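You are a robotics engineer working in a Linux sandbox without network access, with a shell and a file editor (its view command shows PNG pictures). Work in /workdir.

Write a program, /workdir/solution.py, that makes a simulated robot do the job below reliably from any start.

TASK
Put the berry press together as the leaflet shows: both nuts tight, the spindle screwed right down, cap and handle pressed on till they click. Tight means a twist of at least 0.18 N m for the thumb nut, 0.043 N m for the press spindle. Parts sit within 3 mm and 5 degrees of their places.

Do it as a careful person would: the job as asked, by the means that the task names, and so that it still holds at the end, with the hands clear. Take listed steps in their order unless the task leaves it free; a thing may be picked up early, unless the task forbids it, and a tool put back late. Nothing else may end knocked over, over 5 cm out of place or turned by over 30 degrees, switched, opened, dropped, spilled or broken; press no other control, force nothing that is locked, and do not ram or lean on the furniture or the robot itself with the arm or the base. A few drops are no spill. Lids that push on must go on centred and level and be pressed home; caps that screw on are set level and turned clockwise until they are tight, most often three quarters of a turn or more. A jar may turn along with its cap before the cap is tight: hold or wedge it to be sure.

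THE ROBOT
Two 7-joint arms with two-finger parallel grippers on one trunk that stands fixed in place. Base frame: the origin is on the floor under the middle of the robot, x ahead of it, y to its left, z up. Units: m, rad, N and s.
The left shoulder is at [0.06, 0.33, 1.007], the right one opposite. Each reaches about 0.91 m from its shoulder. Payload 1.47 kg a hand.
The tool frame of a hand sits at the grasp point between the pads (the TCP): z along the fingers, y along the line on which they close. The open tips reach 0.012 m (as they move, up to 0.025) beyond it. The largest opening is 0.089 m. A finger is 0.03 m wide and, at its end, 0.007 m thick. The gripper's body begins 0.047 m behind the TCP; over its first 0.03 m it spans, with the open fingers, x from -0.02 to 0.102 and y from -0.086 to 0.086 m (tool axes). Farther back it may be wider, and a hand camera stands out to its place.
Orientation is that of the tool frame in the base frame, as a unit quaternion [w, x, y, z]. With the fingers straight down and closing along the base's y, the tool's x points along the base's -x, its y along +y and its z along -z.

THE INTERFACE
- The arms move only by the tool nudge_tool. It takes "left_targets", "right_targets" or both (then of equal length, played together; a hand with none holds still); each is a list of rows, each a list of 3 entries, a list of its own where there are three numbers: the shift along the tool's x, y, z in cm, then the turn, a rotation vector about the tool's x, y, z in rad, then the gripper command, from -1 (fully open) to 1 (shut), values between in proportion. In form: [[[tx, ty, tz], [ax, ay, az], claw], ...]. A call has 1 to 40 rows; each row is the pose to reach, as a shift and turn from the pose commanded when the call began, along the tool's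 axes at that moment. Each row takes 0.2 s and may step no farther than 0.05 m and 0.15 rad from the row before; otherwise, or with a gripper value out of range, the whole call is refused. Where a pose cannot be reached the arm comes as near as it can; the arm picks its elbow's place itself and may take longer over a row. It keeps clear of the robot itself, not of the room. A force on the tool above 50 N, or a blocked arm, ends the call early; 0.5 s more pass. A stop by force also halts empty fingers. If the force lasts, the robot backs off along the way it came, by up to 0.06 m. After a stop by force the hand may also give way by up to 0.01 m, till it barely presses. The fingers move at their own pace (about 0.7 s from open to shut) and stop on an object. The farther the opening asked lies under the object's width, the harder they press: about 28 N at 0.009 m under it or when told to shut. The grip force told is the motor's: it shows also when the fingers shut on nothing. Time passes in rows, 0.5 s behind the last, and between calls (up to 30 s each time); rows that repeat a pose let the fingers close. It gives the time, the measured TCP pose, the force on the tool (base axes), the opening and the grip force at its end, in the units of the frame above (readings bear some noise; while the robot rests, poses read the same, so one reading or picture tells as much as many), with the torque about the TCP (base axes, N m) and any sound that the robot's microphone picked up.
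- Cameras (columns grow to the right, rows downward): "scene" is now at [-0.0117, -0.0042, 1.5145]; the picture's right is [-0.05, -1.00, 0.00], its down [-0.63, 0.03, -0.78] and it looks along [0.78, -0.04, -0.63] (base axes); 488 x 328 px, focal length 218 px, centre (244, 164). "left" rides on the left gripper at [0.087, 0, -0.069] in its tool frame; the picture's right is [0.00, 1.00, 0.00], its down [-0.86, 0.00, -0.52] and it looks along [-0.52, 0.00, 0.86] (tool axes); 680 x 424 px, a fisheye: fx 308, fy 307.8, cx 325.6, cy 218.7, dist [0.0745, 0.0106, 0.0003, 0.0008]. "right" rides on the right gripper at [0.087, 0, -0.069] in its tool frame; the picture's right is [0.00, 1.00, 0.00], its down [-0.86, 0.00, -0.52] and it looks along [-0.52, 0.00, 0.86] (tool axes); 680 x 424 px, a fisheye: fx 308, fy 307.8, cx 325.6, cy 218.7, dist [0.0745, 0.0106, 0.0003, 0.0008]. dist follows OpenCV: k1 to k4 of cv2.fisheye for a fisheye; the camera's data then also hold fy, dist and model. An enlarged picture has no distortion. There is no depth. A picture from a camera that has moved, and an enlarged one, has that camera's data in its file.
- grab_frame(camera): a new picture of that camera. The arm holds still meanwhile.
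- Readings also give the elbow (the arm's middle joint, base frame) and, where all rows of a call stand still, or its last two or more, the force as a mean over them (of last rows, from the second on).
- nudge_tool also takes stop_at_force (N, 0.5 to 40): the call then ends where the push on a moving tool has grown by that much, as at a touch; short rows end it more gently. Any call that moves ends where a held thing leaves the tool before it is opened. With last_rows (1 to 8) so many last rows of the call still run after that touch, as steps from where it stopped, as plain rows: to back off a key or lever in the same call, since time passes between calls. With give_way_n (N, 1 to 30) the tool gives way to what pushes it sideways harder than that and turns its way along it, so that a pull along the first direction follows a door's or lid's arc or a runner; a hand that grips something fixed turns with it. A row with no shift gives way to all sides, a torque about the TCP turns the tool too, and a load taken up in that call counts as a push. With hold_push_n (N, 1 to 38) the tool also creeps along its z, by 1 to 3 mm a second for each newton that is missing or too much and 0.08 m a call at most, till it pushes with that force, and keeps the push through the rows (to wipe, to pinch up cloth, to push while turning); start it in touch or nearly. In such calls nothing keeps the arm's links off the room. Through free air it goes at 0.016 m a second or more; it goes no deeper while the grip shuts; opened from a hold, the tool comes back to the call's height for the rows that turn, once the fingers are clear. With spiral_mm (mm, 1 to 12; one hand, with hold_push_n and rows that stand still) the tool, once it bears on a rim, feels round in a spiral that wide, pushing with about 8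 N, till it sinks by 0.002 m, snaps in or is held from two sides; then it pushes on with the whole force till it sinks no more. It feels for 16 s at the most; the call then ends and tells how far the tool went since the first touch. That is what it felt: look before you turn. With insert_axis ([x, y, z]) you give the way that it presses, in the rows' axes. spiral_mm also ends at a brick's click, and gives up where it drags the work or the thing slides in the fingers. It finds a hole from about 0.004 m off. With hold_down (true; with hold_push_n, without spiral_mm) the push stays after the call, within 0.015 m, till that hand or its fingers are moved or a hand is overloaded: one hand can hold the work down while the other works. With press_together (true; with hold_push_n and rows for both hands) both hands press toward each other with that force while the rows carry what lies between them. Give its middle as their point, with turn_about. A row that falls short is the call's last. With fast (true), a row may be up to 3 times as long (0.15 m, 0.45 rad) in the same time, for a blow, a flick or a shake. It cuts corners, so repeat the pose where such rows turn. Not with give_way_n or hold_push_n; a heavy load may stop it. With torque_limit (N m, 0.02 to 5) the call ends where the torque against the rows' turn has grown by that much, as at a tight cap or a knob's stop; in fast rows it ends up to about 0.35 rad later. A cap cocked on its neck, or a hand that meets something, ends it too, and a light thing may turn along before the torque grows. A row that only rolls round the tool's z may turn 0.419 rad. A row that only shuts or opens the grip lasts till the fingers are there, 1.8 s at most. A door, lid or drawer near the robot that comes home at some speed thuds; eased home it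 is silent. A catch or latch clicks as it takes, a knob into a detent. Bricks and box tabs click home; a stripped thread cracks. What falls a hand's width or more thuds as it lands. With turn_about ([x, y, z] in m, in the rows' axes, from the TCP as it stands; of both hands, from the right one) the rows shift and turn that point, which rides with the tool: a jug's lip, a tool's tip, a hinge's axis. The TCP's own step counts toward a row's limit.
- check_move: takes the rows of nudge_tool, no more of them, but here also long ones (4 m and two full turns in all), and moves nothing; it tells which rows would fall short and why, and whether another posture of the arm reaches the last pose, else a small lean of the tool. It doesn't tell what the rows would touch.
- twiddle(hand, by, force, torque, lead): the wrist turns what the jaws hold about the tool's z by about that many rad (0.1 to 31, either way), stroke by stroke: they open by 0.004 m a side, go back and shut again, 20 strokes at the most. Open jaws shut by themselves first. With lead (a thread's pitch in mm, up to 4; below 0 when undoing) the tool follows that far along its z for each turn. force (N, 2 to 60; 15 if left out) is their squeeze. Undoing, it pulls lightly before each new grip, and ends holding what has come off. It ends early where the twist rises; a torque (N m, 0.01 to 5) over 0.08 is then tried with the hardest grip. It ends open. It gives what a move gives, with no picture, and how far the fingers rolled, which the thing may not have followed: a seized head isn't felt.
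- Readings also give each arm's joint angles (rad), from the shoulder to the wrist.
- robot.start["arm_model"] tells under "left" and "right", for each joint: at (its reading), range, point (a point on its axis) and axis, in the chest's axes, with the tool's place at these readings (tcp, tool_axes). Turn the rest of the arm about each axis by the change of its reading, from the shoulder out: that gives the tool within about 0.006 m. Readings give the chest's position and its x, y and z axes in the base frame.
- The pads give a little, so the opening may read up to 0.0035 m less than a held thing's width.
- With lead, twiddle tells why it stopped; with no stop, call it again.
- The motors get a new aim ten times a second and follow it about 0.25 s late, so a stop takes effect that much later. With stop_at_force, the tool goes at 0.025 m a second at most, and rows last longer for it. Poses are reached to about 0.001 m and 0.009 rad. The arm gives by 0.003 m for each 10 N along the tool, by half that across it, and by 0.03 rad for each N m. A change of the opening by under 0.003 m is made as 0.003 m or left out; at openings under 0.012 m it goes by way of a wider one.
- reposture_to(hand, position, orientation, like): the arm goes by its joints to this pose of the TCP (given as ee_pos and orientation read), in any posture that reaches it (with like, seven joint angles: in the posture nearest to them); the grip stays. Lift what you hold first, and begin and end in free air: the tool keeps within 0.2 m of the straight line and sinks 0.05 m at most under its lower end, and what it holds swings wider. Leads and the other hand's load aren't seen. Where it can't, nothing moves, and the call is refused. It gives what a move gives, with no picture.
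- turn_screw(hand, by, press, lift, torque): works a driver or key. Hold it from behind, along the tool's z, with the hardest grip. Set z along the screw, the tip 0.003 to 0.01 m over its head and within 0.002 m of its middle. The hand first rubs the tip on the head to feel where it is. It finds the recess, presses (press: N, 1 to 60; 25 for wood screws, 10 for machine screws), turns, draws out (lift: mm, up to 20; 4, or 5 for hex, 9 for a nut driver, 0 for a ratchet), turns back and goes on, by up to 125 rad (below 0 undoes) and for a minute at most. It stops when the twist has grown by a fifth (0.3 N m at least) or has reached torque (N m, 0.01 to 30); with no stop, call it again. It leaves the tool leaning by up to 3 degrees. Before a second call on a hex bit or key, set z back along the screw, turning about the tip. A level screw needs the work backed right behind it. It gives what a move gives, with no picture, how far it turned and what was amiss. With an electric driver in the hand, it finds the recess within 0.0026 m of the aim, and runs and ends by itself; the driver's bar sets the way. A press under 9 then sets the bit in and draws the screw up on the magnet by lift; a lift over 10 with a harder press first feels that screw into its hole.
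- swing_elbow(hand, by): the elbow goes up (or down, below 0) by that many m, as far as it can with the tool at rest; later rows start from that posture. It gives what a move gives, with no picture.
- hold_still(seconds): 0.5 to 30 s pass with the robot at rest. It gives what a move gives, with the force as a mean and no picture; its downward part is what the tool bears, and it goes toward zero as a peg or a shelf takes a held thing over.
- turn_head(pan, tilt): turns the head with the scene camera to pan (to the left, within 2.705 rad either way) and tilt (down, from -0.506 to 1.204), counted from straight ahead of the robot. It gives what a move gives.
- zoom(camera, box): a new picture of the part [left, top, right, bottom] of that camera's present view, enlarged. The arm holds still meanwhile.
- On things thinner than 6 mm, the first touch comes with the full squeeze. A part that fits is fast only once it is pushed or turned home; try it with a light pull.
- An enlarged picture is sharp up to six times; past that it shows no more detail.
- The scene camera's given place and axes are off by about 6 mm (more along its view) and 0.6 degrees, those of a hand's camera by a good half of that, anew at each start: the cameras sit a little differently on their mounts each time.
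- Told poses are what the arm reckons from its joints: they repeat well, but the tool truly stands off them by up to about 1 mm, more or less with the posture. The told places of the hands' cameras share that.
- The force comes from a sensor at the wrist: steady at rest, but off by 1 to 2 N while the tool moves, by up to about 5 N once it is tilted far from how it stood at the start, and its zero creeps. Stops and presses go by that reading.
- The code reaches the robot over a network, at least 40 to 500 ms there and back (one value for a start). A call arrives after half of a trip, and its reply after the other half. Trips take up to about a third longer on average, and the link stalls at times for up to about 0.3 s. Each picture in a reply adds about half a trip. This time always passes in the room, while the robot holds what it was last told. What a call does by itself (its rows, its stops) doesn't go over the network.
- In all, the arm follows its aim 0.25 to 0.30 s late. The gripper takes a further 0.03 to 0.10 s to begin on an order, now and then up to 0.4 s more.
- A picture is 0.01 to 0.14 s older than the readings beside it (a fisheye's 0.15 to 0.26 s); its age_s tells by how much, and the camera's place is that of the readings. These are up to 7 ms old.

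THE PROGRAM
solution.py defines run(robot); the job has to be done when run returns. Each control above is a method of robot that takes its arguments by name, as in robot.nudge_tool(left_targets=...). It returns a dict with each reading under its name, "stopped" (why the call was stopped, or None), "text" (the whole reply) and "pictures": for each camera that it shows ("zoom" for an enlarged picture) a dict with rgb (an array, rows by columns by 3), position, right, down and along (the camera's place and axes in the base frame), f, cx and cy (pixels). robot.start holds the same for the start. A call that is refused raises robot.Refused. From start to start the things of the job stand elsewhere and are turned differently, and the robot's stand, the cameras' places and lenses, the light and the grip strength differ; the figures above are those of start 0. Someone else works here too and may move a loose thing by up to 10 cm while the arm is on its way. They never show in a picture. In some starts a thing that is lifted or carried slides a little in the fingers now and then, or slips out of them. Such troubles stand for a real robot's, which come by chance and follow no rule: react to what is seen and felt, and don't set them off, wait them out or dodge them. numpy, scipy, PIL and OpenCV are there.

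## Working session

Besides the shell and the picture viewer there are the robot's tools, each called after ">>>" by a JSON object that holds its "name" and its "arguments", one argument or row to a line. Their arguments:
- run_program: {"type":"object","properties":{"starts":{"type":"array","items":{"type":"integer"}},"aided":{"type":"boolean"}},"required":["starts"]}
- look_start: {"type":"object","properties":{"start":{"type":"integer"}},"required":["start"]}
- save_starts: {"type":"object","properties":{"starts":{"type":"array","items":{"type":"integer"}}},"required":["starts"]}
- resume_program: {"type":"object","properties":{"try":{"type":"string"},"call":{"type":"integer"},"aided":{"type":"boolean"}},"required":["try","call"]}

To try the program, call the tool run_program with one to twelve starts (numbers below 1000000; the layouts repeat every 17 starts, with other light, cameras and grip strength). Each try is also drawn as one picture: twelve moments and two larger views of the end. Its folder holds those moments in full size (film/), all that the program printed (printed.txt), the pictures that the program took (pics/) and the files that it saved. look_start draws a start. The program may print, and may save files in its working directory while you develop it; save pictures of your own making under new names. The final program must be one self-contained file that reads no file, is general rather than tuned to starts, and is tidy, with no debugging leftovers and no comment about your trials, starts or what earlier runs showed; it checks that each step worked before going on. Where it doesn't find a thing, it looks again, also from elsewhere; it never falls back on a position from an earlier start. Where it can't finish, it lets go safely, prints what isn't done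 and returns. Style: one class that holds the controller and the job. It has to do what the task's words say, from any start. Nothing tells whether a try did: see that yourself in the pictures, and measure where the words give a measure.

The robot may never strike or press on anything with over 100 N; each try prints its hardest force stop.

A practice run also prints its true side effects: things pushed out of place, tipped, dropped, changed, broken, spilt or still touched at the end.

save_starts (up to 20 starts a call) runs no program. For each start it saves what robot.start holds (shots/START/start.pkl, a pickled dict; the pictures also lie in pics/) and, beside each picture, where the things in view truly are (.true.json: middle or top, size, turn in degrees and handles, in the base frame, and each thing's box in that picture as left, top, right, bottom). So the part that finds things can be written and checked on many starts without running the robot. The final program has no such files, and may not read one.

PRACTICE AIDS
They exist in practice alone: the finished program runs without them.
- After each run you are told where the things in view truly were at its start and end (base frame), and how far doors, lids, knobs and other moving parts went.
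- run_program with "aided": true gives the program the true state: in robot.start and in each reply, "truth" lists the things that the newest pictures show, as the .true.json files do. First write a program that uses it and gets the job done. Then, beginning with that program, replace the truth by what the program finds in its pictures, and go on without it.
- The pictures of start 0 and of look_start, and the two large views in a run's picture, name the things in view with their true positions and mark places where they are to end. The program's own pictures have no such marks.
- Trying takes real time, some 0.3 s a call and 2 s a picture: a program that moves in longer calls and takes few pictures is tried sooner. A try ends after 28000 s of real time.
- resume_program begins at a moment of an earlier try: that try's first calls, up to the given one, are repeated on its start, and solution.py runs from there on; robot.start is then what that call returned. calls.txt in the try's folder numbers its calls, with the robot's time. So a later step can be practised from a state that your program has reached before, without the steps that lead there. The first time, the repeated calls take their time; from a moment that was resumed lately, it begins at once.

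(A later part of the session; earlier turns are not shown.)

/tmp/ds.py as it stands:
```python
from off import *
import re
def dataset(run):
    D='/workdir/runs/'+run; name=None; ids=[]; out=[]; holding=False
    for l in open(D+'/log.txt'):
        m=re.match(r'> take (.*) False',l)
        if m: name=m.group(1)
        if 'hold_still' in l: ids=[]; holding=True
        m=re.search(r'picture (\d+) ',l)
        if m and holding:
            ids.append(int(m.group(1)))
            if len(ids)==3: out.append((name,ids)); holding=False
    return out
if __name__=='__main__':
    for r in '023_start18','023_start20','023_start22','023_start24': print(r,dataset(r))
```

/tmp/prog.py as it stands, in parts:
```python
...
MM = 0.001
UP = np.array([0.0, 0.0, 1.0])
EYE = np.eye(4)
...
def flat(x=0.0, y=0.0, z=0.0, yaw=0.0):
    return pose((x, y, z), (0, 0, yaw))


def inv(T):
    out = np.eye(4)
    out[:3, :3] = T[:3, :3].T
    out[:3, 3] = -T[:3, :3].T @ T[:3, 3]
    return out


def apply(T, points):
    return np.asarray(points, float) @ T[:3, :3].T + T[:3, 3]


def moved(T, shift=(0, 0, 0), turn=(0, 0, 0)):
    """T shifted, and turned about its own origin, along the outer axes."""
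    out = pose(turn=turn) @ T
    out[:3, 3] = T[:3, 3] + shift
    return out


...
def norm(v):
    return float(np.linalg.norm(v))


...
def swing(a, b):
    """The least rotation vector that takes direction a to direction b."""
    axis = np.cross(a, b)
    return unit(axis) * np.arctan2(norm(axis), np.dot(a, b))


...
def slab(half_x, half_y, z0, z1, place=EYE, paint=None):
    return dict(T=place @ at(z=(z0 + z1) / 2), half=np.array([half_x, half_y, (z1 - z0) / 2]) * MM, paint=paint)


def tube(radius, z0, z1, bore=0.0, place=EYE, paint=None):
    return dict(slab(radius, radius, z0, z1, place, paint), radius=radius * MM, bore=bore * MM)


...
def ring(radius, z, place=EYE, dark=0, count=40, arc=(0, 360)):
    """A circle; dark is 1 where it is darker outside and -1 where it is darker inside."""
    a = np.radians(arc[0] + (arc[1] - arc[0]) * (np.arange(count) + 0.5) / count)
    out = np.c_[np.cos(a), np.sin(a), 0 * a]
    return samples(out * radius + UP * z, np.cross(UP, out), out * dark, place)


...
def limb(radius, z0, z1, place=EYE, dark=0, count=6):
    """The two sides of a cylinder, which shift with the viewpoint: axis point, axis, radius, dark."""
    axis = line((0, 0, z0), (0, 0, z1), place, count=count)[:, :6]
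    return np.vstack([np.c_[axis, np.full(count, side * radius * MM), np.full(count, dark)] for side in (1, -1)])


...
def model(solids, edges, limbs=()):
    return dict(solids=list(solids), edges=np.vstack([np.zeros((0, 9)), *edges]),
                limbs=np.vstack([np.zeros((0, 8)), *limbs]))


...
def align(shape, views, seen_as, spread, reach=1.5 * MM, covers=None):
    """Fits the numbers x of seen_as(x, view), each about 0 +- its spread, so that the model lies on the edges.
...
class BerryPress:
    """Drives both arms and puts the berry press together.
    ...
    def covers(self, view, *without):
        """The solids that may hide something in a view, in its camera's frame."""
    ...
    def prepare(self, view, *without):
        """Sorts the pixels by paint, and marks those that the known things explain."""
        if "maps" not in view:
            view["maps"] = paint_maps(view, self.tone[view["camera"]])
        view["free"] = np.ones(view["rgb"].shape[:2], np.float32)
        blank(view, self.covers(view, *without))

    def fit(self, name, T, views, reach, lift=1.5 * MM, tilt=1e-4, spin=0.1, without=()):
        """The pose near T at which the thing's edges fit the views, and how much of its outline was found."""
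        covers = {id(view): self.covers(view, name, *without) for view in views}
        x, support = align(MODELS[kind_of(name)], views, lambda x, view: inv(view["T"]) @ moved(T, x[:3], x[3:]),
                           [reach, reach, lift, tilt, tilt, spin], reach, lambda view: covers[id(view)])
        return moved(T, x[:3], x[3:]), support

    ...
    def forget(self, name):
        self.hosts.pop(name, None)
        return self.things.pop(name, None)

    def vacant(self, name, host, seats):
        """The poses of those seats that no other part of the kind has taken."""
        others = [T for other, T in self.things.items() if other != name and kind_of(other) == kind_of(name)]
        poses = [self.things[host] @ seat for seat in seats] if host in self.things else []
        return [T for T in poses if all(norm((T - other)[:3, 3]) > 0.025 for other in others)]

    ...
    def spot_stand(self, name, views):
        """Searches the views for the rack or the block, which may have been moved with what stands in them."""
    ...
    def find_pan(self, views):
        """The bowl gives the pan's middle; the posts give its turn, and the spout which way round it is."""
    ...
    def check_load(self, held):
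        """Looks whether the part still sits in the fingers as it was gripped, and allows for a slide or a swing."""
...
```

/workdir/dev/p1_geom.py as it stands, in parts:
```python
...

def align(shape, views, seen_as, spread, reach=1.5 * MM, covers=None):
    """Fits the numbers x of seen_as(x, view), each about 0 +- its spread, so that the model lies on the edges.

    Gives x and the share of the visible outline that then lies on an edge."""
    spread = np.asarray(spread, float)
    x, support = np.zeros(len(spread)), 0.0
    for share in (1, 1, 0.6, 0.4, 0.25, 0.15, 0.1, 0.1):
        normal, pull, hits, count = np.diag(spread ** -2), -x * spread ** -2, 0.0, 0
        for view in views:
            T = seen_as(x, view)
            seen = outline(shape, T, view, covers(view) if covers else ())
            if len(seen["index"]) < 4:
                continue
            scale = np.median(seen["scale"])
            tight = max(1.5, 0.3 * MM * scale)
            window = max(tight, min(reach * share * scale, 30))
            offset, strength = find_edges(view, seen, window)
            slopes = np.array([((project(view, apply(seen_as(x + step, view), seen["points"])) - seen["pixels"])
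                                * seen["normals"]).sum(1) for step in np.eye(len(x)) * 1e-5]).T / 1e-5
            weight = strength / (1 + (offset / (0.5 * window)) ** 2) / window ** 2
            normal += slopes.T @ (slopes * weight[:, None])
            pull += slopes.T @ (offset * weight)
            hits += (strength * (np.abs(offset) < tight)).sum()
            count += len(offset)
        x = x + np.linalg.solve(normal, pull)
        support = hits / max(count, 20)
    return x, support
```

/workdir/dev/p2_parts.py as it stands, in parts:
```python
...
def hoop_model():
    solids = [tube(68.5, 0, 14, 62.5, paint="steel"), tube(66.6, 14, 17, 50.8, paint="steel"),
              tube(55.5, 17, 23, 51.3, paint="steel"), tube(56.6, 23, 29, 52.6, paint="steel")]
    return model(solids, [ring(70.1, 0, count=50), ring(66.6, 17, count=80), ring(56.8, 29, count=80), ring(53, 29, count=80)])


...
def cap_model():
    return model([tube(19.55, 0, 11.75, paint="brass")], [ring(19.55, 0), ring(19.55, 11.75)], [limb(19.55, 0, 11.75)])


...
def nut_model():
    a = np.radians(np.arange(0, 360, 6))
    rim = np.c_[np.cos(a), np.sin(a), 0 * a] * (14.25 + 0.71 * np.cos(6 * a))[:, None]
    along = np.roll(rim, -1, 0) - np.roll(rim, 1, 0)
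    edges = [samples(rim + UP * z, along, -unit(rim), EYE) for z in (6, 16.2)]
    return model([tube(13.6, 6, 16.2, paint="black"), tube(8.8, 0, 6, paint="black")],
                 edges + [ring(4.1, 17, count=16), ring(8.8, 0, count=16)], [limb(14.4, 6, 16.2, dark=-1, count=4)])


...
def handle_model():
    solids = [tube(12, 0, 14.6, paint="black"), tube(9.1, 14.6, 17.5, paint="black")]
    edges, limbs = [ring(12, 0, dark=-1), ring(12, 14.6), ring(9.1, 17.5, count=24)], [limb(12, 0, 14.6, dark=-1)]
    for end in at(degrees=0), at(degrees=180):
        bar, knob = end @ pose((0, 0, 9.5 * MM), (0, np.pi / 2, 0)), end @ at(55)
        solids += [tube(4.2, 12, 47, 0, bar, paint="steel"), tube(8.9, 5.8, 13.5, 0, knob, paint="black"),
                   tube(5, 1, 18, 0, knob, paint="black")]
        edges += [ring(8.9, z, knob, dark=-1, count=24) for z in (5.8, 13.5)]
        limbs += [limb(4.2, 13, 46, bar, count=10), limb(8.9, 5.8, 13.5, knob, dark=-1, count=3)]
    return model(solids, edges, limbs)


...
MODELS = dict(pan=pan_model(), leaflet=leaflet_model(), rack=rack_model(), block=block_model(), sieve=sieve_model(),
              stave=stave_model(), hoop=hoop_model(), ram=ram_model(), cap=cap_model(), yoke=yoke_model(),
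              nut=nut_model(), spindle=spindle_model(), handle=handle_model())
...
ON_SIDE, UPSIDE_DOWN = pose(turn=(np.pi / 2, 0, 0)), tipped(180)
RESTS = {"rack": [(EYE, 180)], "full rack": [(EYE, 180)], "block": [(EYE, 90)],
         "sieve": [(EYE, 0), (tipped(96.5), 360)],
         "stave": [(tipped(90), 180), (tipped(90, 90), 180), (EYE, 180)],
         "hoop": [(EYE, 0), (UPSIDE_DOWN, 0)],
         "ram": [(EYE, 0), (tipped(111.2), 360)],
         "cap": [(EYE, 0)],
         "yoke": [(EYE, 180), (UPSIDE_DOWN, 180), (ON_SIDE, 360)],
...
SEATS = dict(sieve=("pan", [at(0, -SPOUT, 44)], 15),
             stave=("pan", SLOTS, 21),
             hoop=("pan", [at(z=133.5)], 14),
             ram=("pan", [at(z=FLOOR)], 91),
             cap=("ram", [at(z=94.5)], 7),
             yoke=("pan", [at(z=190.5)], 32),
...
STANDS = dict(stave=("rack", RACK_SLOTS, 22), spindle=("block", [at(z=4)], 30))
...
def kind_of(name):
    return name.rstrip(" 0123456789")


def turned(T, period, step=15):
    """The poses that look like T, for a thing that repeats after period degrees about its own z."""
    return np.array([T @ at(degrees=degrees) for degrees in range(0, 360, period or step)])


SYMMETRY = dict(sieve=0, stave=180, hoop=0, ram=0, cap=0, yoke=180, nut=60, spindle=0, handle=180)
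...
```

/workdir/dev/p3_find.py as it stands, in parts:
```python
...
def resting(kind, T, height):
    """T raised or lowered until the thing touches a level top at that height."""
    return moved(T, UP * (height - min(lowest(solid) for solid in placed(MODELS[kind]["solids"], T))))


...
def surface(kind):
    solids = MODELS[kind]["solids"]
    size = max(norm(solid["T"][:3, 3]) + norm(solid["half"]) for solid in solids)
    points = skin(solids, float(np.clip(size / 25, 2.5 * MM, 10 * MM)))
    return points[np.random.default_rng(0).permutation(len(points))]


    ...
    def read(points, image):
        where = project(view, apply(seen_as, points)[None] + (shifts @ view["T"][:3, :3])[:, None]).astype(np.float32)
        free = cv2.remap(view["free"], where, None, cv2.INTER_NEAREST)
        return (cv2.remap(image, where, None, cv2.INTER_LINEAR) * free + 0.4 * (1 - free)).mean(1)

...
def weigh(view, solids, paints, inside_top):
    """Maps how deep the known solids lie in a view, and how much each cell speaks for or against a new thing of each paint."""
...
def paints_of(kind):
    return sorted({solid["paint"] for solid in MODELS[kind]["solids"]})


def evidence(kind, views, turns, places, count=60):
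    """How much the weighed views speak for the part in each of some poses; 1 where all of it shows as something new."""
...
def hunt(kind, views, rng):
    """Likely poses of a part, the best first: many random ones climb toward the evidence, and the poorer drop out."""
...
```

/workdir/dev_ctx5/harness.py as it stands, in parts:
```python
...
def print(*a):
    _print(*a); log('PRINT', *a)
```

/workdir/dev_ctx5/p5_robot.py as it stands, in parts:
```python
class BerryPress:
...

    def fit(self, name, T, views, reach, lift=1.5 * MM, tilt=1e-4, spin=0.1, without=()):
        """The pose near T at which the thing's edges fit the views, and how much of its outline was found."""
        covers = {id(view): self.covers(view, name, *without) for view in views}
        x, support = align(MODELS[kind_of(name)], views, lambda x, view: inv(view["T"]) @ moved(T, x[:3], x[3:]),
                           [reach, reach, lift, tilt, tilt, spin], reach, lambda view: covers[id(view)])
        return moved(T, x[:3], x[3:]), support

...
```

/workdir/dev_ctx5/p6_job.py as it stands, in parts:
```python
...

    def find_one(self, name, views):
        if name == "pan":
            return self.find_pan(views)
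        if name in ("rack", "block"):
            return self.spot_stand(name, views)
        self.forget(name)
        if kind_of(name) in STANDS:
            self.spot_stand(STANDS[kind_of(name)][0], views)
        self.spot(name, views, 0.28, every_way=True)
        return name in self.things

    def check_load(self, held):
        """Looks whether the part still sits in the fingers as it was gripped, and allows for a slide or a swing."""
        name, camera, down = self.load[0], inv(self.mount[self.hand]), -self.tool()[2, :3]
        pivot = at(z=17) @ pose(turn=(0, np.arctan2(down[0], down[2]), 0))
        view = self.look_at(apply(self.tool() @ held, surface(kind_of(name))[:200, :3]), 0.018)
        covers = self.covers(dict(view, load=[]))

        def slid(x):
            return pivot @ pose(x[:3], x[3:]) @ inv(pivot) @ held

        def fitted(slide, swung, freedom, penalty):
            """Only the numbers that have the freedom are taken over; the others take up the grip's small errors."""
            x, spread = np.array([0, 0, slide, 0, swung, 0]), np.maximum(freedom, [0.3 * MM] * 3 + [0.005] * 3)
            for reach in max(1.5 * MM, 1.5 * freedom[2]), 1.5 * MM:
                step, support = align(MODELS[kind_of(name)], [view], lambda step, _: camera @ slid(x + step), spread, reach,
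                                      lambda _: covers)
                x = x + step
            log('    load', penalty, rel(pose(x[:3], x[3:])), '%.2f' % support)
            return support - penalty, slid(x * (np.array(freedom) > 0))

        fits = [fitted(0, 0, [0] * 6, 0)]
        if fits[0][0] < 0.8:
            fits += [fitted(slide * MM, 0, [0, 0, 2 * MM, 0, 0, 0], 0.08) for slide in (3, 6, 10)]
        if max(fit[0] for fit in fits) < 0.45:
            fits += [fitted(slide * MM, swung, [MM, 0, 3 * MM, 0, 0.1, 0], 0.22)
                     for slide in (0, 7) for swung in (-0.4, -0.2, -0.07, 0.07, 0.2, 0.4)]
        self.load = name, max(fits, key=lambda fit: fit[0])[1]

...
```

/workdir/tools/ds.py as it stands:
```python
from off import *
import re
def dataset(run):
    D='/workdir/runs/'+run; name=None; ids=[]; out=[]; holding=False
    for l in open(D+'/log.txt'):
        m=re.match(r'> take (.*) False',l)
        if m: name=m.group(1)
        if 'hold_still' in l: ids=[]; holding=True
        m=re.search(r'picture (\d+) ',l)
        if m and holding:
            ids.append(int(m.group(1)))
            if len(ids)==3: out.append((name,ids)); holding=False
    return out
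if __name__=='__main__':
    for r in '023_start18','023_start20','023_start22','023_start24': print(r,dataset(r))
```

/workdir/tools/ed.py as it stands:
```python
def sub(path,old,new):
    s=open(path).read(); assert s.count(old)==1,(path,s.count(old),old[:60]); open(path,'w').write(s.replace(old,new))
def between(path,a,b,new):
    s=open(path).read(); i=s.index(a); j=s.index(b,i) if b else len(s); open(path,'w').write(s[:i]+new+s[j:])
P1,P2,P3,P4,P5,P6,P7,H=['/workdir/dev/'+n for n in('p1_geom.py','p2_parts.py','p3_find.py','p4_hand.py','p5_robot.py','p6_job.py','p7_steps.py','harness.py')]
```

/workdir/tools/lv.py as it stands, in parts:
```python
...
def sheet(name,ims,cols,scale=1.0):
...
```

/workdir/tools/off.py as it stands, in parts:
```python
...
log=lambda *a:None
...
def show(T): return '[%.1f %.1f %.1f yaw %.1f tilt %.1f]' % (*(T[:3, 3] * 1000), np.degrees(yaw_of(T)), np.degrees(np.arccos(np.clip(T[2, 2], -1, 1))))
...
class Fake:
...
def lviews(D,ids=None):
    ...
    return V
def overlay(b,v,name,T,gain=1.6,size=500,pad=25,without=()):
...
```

View /workdir/v/a.png

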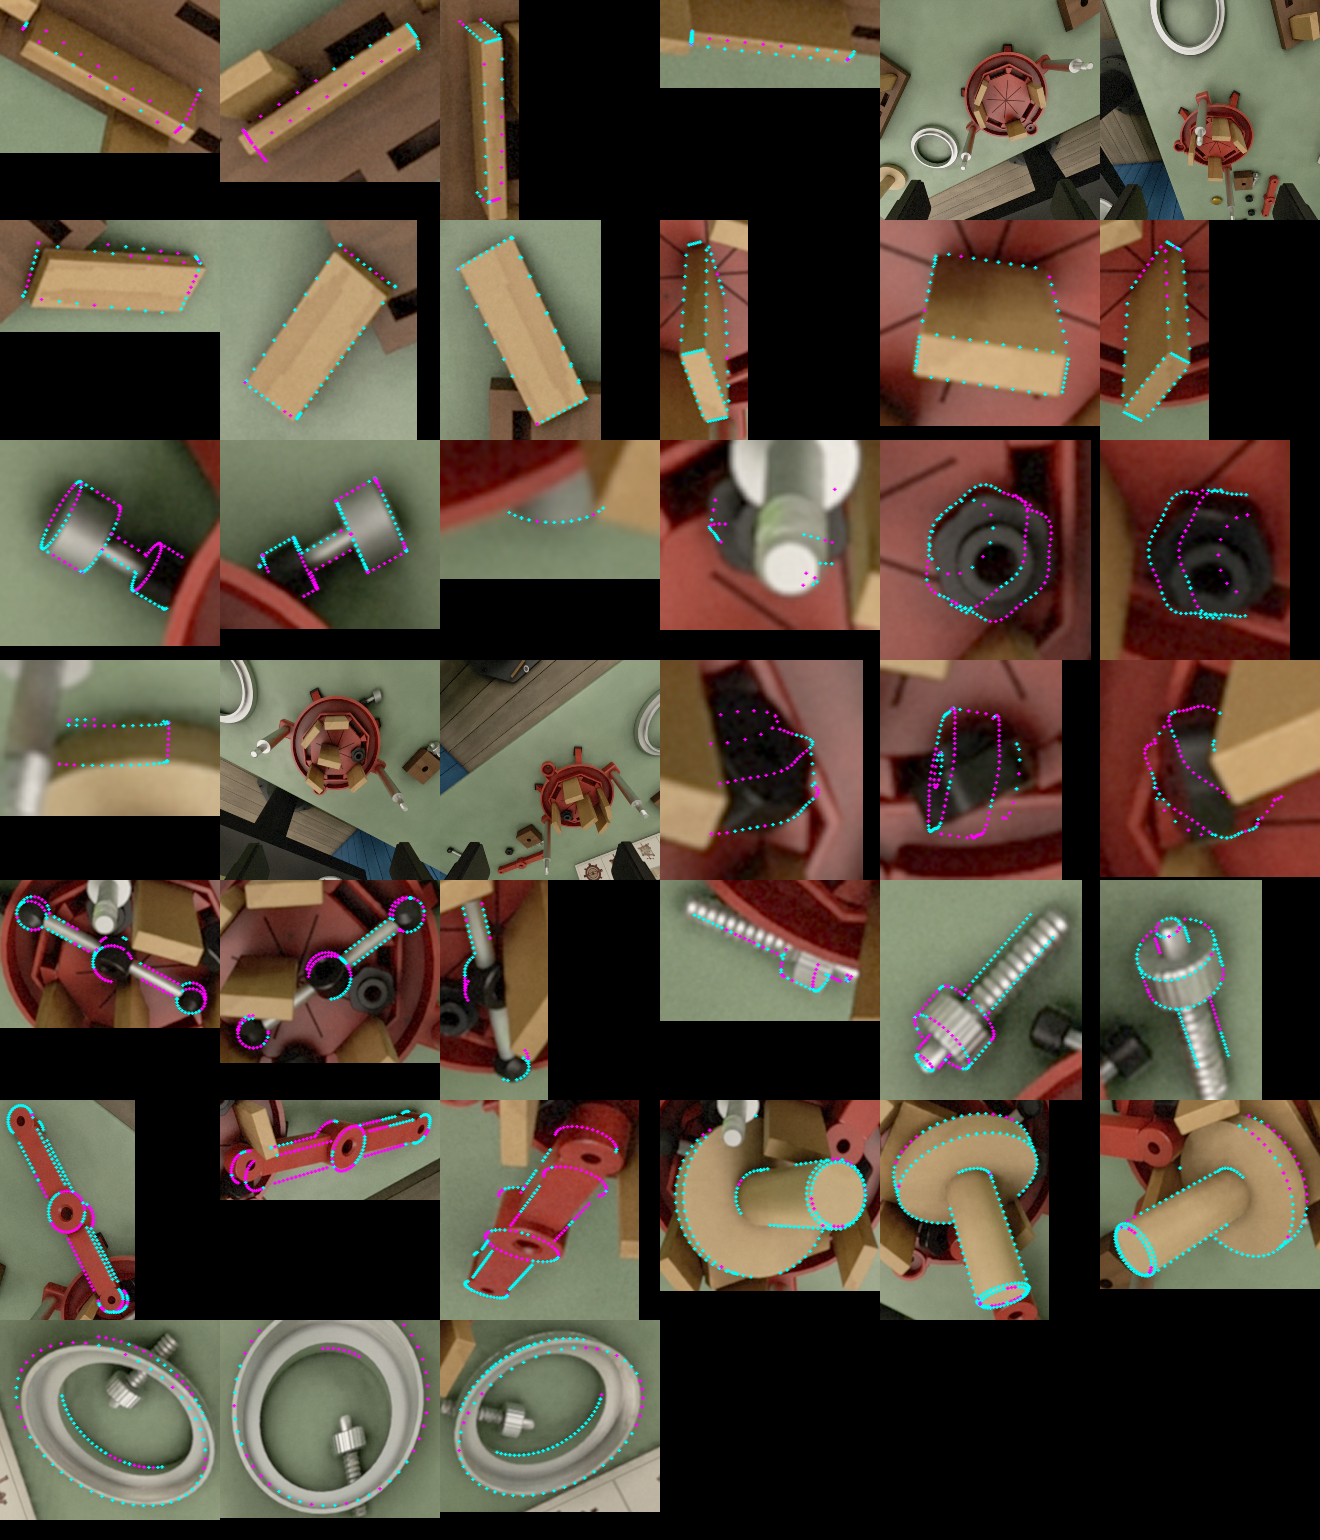

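```bash
cd /workdir; cat > /tmp/p.py <<'E'
from ed import *
sub(P1,'def align(shape, views, seen_as, spread, reach=1.5 * MM, covers=None):','def align(shape, views, seen_as, spread, reach=1.5 * MM, covers=None, padding=0):')
sub(P1,'''    Gives x and the share of the visible outline that then lies on an edge."""''','''    Gives x and the share of the visible outline, with padding more samples, that then lies on an edge."""''')
sub(P1,'support = hits / max(count, 20)','support = hits / max(count + padding, 20)')
sub(P5,'tilt=1e-4, spin=0.1, without=()):','tilt=1e-4, spin=0.1, without=(), padding=0):')
sub(P5,'lambda view: covers[id(view)])','lambda view: covers[id(view)], padding)')
s=open(P3).read()+'''

def turned_about_middle(kind, T, turn):
    out, middle = moved(T, turn=turn), surface(kind)[:, :3].mean(0)
    return moved(out, apply(T, middle) - apply(out, middle))


def jolted(kind, T, rng):
    """A pose near T, or T turned far about one of its own axes."""
    turn = rng.normal(size=3) * rng.choice([0.05, 0.15, 0.4])
    if rng.random() < 0.4:
        turn = T[:3, rng.integers(3)] * rng.choice([np.pi, rng.normal()])
    return moved(turned_about_middle(kind, T, turn), rng.normal(size=3) * 1.5 * MM)


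def settled(kind, T, rest, table):
    """The pose near T in which a part lies on the table that way."""
    turns = [swing(option[:3, :3] @ rest[2, :3], UP) for option in turned(T, SYMMETRY[kind], 2)]
    index = np.argmin([norm(turn) for turn in turns])
    return resting(kind, turned_about_middle(kind, turned(T, SYMMETRY[kind], 2)[index], turns[index]), table)
'''
open(P3,'w').write(s)
between(P6,'    def find_one(','    def check_load(','''    def find_part(self, name, views):
        """Searches the views for a part that may lie anyhow; gives whether it was found."""
        kind, rng = kind_of(name), np.random.default_rng(int(self.reading["t"]))
        padding = 0.25 * len(views) * (len(MODELS[kind]["edges"]) + len(MODELS[kind]["limbs"]))
        for view in views:
            self.prepare(view)
            top = slab(900, 900, -20, 0, inv(view["T"]) @ flat(0.6, 0, self.table), "table")
            weigh(view, self.covers(view) + [top], paints_of(kind), self.inside_top)

        def rated(T, bonus=1.0, host=None):
            for reach in 4 * MM, 2 * MM:
                freedom = (reach, 0.15) if bonus == 1 else (1.5 * MM, 0.02) if host else (0.2 * MM, 1e-4)
                T, support = self.fit(name, T, views, reach, *freedom, padding=padding)
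            sunk = max((resting(kind, T, self.table) - T)[2, 3], 0) / (2 * MM)
            return bonus * support ** 2 * evidence(kind, views, T[None, :3, :3], T[None, :3, 3], 400)[0] / (1 + sunk ** 2), T, host

        def best(count):
            return [T for _, T, _ in sorted(found, key=lambda option: -option[0])[:count]]

        found = [rated(T) for T in hunt(kind, views, rng)[:8]]
        for count in 4, 4, 3, 2, 2, 1:
            found += [rated(jolted(kind, T, rng)) for T in best(count) for _ in range(4)]
        found += [rated(settled(kind, T, rest, self.table), 1.25) for T in best(2) for rest, _ in RESTS[kind]]
        for host, seats, _ in [places[kind] for places in (STANDS, SEATS) if kind in places]:
            found += [rated(T, 1.4, host) for T in self.vacant(name, host, seats)]
        merit, T, host = max(found, key=lambda option: option[0])
        log('    find part', name, '%.3f' % merit, host, show(T), 'free %.3f' % max(option[0] for option in found[:72]))
        if merit > 0.012:
            self.things[name] = T
            if host:
                self.hosts[name] = host
        return name in self.things

    def find_one(self, name, views):
        if name == "pan":
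            return self.find_pan(views)
        if name in ("rack", "block"):
            return self.spot_stand(name, views)
        self.forget(name)
        if kind_of(name) in STANDS:
            self.spot_stand(STANDS[kind_of(name)][0], views)
        return self.find_part(name, views)

''')
E
tools/py /tmp/p.py; cat > tools/h1.py <<'E'
from ds import *
import off
run=sys.argv[1]; only=sys.argv[3:]; ims=[]; extra={}
off.log=lambda *a: print(*a,end=' ')
for name,ids in dataset(run):
    V=lviews('/workdir/runs/'+run,ids); b=BerryPress(Fake(0)); b.__dict__.update(V[0]['state']); b.things.update(extra); kind=kind_of(name); t=time.time()
    if only and kind not in only: continue
    ok=b.find_part(name,V); print('t %.0f'%(time.time()-t),flush=True)
    if ok:
        extra[name]=T=b.things[name]; ims+= [overlay(b,v,name,T,size=200,pad=14) for v in V]
sheet('/workdir/v/%s.png'%sys.argv[2],ims,6)
E
(tools/py tools/h1.py 023_start18 a > /tmp/a.txt 2>&1 & tools/py tools/h1.py 023_start20 b > /tmp/b.txt 2>&1; wait); cat /tmp/a.txt /tmp/b.txt
```

```text
    find part stave 1 0.545 None [548.5 347.5 745.0 yaw -61.2 tilt 90.0] free 0.545 t 13
    find part stave 7 0.542 None [356.3 13.8 745.4 yaw -73.9 tilt 90.0] free 0.490 t 15
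    find part stave 5 0.314 None [593.2 302.5 760.6 yaw 93.9 tilt 99.1] free 0.314 t 13
    find part stave 6 0.103 None [588.8 2.8 905.8 yaw -83.7 tilt 179.6] free 0.103 t 16
    find part sieve 0.072 None [543.6 -148.6 752.5 yaw 35.4 tilt 93.5] free 0.072 t 18
    find part nut 1 0.177 None [446.0 -66.8 747.5 yaw -67.2 tilt 44.8] free 0.177 t 13
    find part cap 0.402 None [504.2 4.5 821.3 yaw -2.3 tilt 151.9] free 0.402 t 9
    find part nut 2 0.123 None [572.8 -9.0 827.9 yaw 39.0 tilt 152.2] free 0.123 t 12
    find part handle 0.181 None [547.5 14.8 812.4 yaw 96.6 tilt 0.2] free 0.181 t 16
    find part spindle 0.003 None [914.1 382.6 761.4 yaw 82.4 tilt 91.0] free 0.003 t 9
    find part yoke 0.376 None [729.7 -60.3 741.1 yaw 83.2 tilt 0.0] free 0.359 t 17
    find part ram 0.298 None [613.7 -15.5 820.8 yaw -66.4 tilt 16.2] free 0.298 t 16
    find part hoop 0.158 None [520.0 -177.9 786.9 yaw -34.2 tilt 160.1] free 0.158 t 17
    find part stave 7 0.004 None [678.1 325.9 787.0 yaw -107.2 tilt 112.6] free 0.004 t 14
    find part stave 5 0.159 None [535.8 87.0 828.2 yaw 176.5 tilt 89.1] free 0.159 t 15
    find part stave 6 0.381 None [577.0 309.1 772.4 yaw 178.9 tilt 89.5] free 0.381 t 12
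    find part stave 8 0.167 None [583.4 74.3 906.7 yaw 39.6 tilt 179.7] free 0.167 t 16
    find part sieve 0.047 None [568.0 90.6 814.0 yaw 166.6 tilt 9.8] free 0.047 t 17
    find part nut 1 0.298 None [368.8 240.2 756.6 yaw -79.7 tilt 180.0] free 0.298 t 14
    find part cap 0.602 None [675.4 11.3 740.3 yaw 170.0 tilt 0.0] free 0.522 t 10
    find part nut 2 0.070 None [600.4 -70.1 756.3 yaw -61.3 tilt 89.3] free 0.070 t 12
    find part handle 0.056 None [542.2 84.3 817.2 yaw -73.1 tilt 41.6] free 0.056 t 16
    find part spindle 0.025 None [509.5 111.9 761.8 yaw 100.5 tilt 3.2] free 0.025 t 12
    find part yoke 0.061 None [517.8 81.8 833.0 yaw -6.2 tilt 92.7] free 0.061 t 19
    find part ram 0.001 None [774.0 36.4 739.9 yaw -59.3 tilt 0.0] free 0.000 t 14
    find part hoop 0.265 None [496.3 71.3 852.5 yaw -128.1 tilt 28.2] free 0.265 t 17
```

View /workdir/v/a.png

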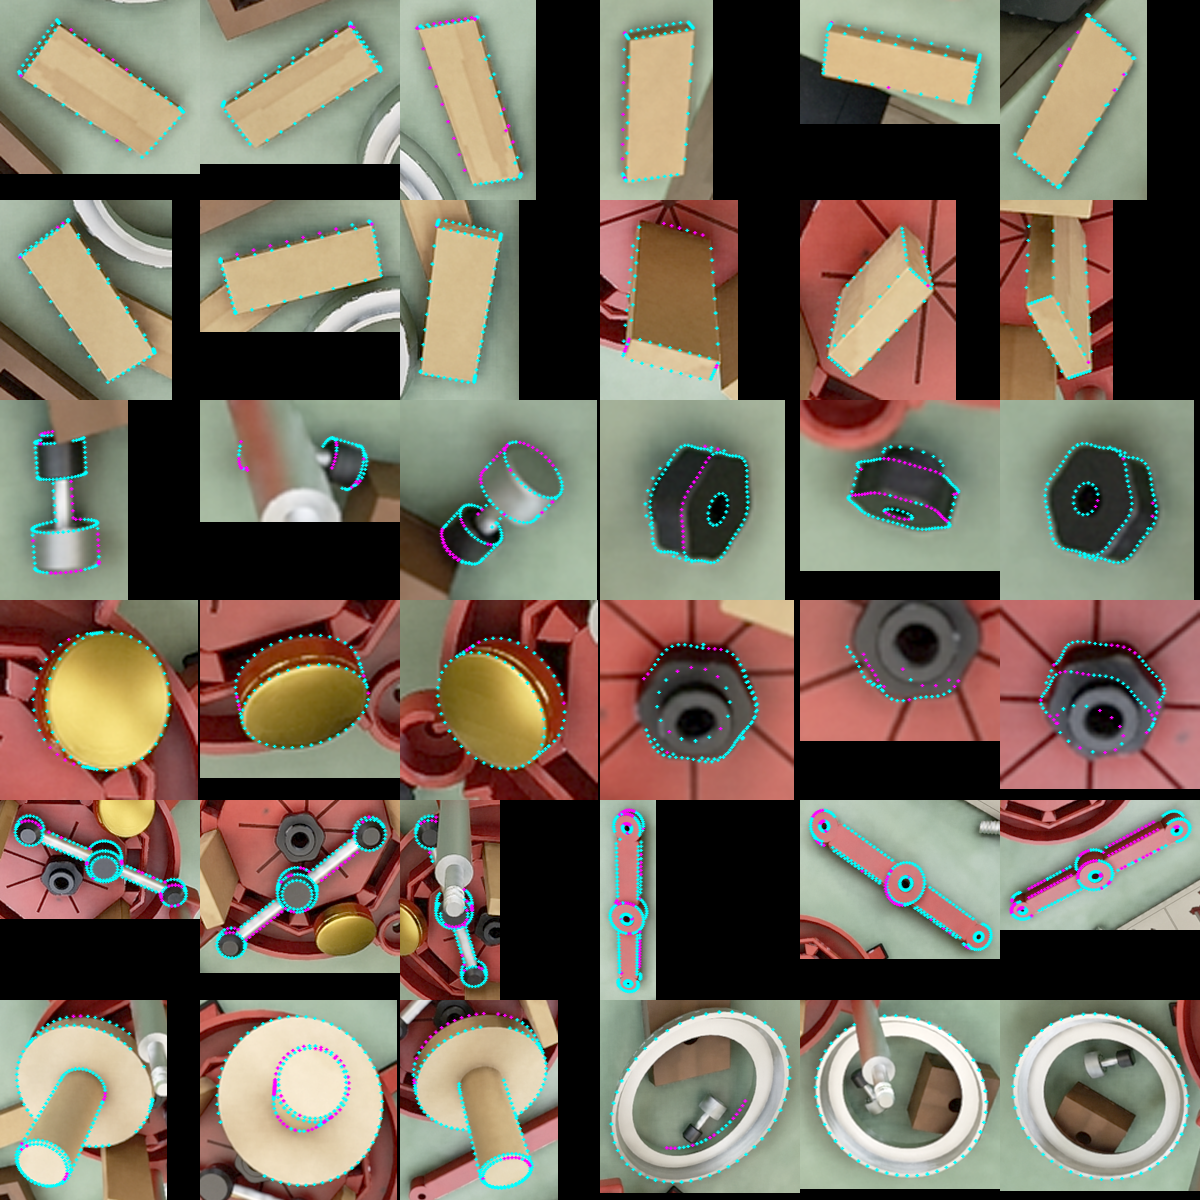

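View /workdir/v/b.png

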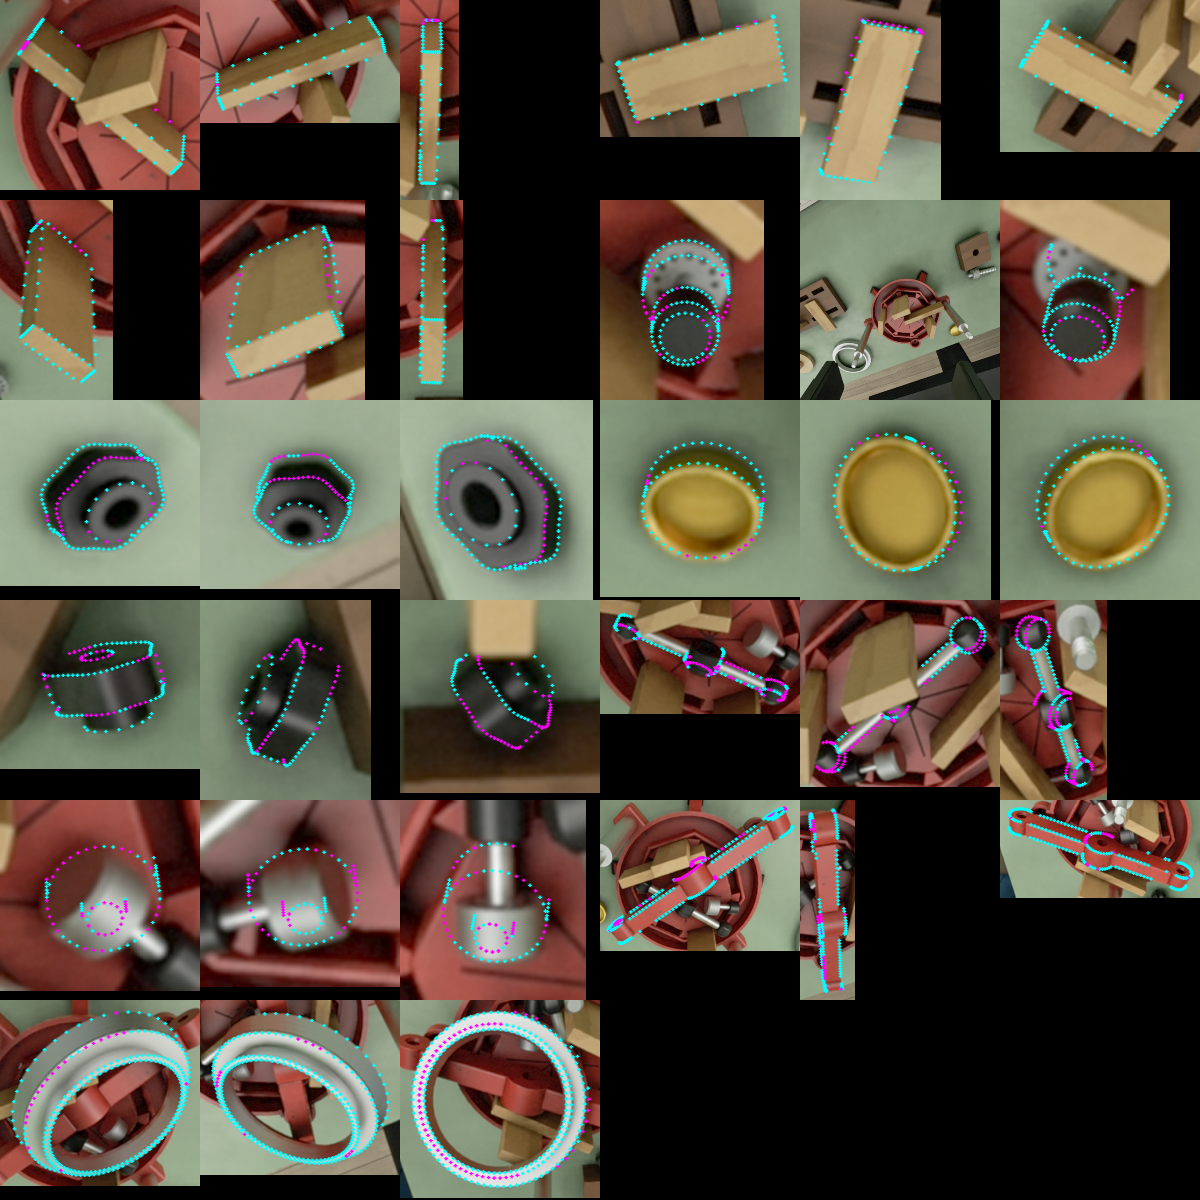

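```bash
cd /workdir; cat > /tmp/p.py <<'E'
from ed import *
sub(P2,'''    return model([tube(19.55, 0, 11.75, paint="brass")], [ring(19.55, 0), ring(19.55, 11.75)], [limb(19.55, 0, 11.75)])''',
'''    return model([tube(19.55, 6.5, 11.75, paint="brass"), tube(19.55, 0, 6.5, 16.8, paint="brass")],
                 [ring(19.55, 0), ring(19.55, 11.75), ring(16.8, 0), ring(16.8, 6.5, count=24)], [limb(19.55, 0, 11.75)])''')
sub(P2,'''                 edges + [ring(4.1, 17, count=16), ring(8.8, 0, count=16)], [limb(14.4, 6, 16.2, dark=-1, count=4)])''',
'''                 edges + [ring(4.1, 17, count=16), ring(8.8, 0, count=24), ring(4.3, 0, dark=-1, count=24)],
                 [limb(14.4, 6, 16.2, dark=-1, count=4)])''')
sub(P2,'''    return model(solids, [ring(70.1, 0, count=50), ring(66.6, 17, count=80), ring(56.8, 29, count=80), ring(53, 29, count=80)])''',
'''    return model(solids, [ring(70.1, 0, count=50), ring(66.6, 17, count=80), ring(56.8, 29, count=80), ring(53, 29, count=80),
                          ring(62.5, 14, count=50), ring(51, 14, count=50)])''')
sub(P2,'''ring(9.1, 17.5, count=24)], [limb''','''ring(9.1, 17.5, count=24), ring(4.8, 0, dark=-1, count=16)], [limb''')
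sub(P2,'''    edges, limbs = [ring(12, 0, dark=-1), ring(12, 14.6), ring(9.1, 17.5, count=24), ring(4.8, 0, dark=-1, count=16)], [limb(12, 0, 14.6, dark=-1)]''','''    edges = [ring(12, 0, dark=-1), ring(12, 14.6), ring(9.1, 17.5, count=24), ring(4.8, 0, dark=-1, count=16)]
    limbs = [limb(12, 0, 14.6, dark=-1)]''')
sub(P2,'''         "cap": [(EYE, 0)],''','''         "cap": [(EYE, 0), (UPSIDE_DOWN, 0)],''')
E
tools/py /tmp/p.py; tools/py tools/lv.py runs/023_start20 3 0.65 25 26 27; (tools/py tools/h1.py 023_start24 b > /tmp/a.txt 2>&1 & tools/py tools/h1.py 023_start20 c cap nut hoop > /tmp/b.txt 2>&1;  tools/py tools/h1.py 023_start18 d cap nut hoop >> /tmp/b.txt 2>&1; wait); cat /tmp/a.txt /tmp/b.txt; tools/py -c "
from lv import *
sheet('/workdir/v/e.png',[cv2.imread('/workdir/v/%s.png'%n)[...,::-1] for n in 'cd'],1)"
```

```text
    find part stave 1 0.051 None [626.0 274.9 790.9 yaw 6.1 tilt 109.9] free 0.051 t 9
    find part stave 5 0.085 None [573.5 -62.5 813.4 yaw -178.3 tilt 0.9] free 0.085 t 11
    find part stave 6 0.318 None [750.4 290.8 744.7 yaw -55.3 tilt 90.0] free 0.318 t 9
    find part stave 7 0.243 None [576.5 -183.3 752.3 yaw -154.3 tilt 92.8] free 0.243 t 11
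    find part sieve 0.187 None [678.2 -108.1 741.9 yaw 178.7 tilt 0.3] free 0.187 t 14
    find part cap 0.171 None [644.5 81.1 742.9 yaw -44.8 tilt 7.2] free 0.171 t 11
    find part nut 2 0.043 None [547.2 -7.9 834.0 yaw -2.5 tilt 137.5] free 0.043 t 13
    find part handle 0.090 None [468.9 -60.6 806.5 yaw -61.1 tilt 20.5] free 0.090 t 19
    find part spindle 0.174 None [619.8 -159.8 749.9 yaw -158.6 tilt 85.3] free 0.174 t 15
    find part yoke 0.039 None [591.3 -9.8 902.3 yaw 69.2 tilt 176.4] free 0.039 t 23
    find part ram 0.001 None [660.6 -68.2 739.6 yaw -34.6 tilt 0.0] free 0.001 t 21
    find part hoop 0.122 None [662.2 -88.8 784.2 yaw 94.7 tilt 38.9] free 0.122 t 23
    find part nut 1 0.330 None [368.7 240.3 756.7 yaw -118.6 tilt 180.0] free 0.330 t 12
    find part cap 0.555 None [675.3 11.4 752.2 yaw 160.3 tilt 180.0] free 0.479 t 11
    find part nut 2 0.064 None [600.3 -70.0 756.1 yaw -61.3 tilt 89.6] free 0.064 t 12
    find part hoop 0.270 None [496.3 71.2 852.6 yaw -48.8 tilt 28.2] free 0.270 t 14
    find part nut 1 0.080 None [438.7 -72.6 765.6 yaw 59.7 tilt 159.7] free 0.080 t 12
    find part cap 0.262 None [509.5 3.0 811.0 yaw 132.0 tilt 28.1] free 0.262 t 10
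    find part nut 2 0.235 None [571.9 -4.4 829.5 yaw -156.4 tilt 178.5] free 0.235 t 13
    find part hoop 0.273 None [519.9 -177.8 787.4 yaw -36.9 tilt 159.8] free 0.273 t 17
```

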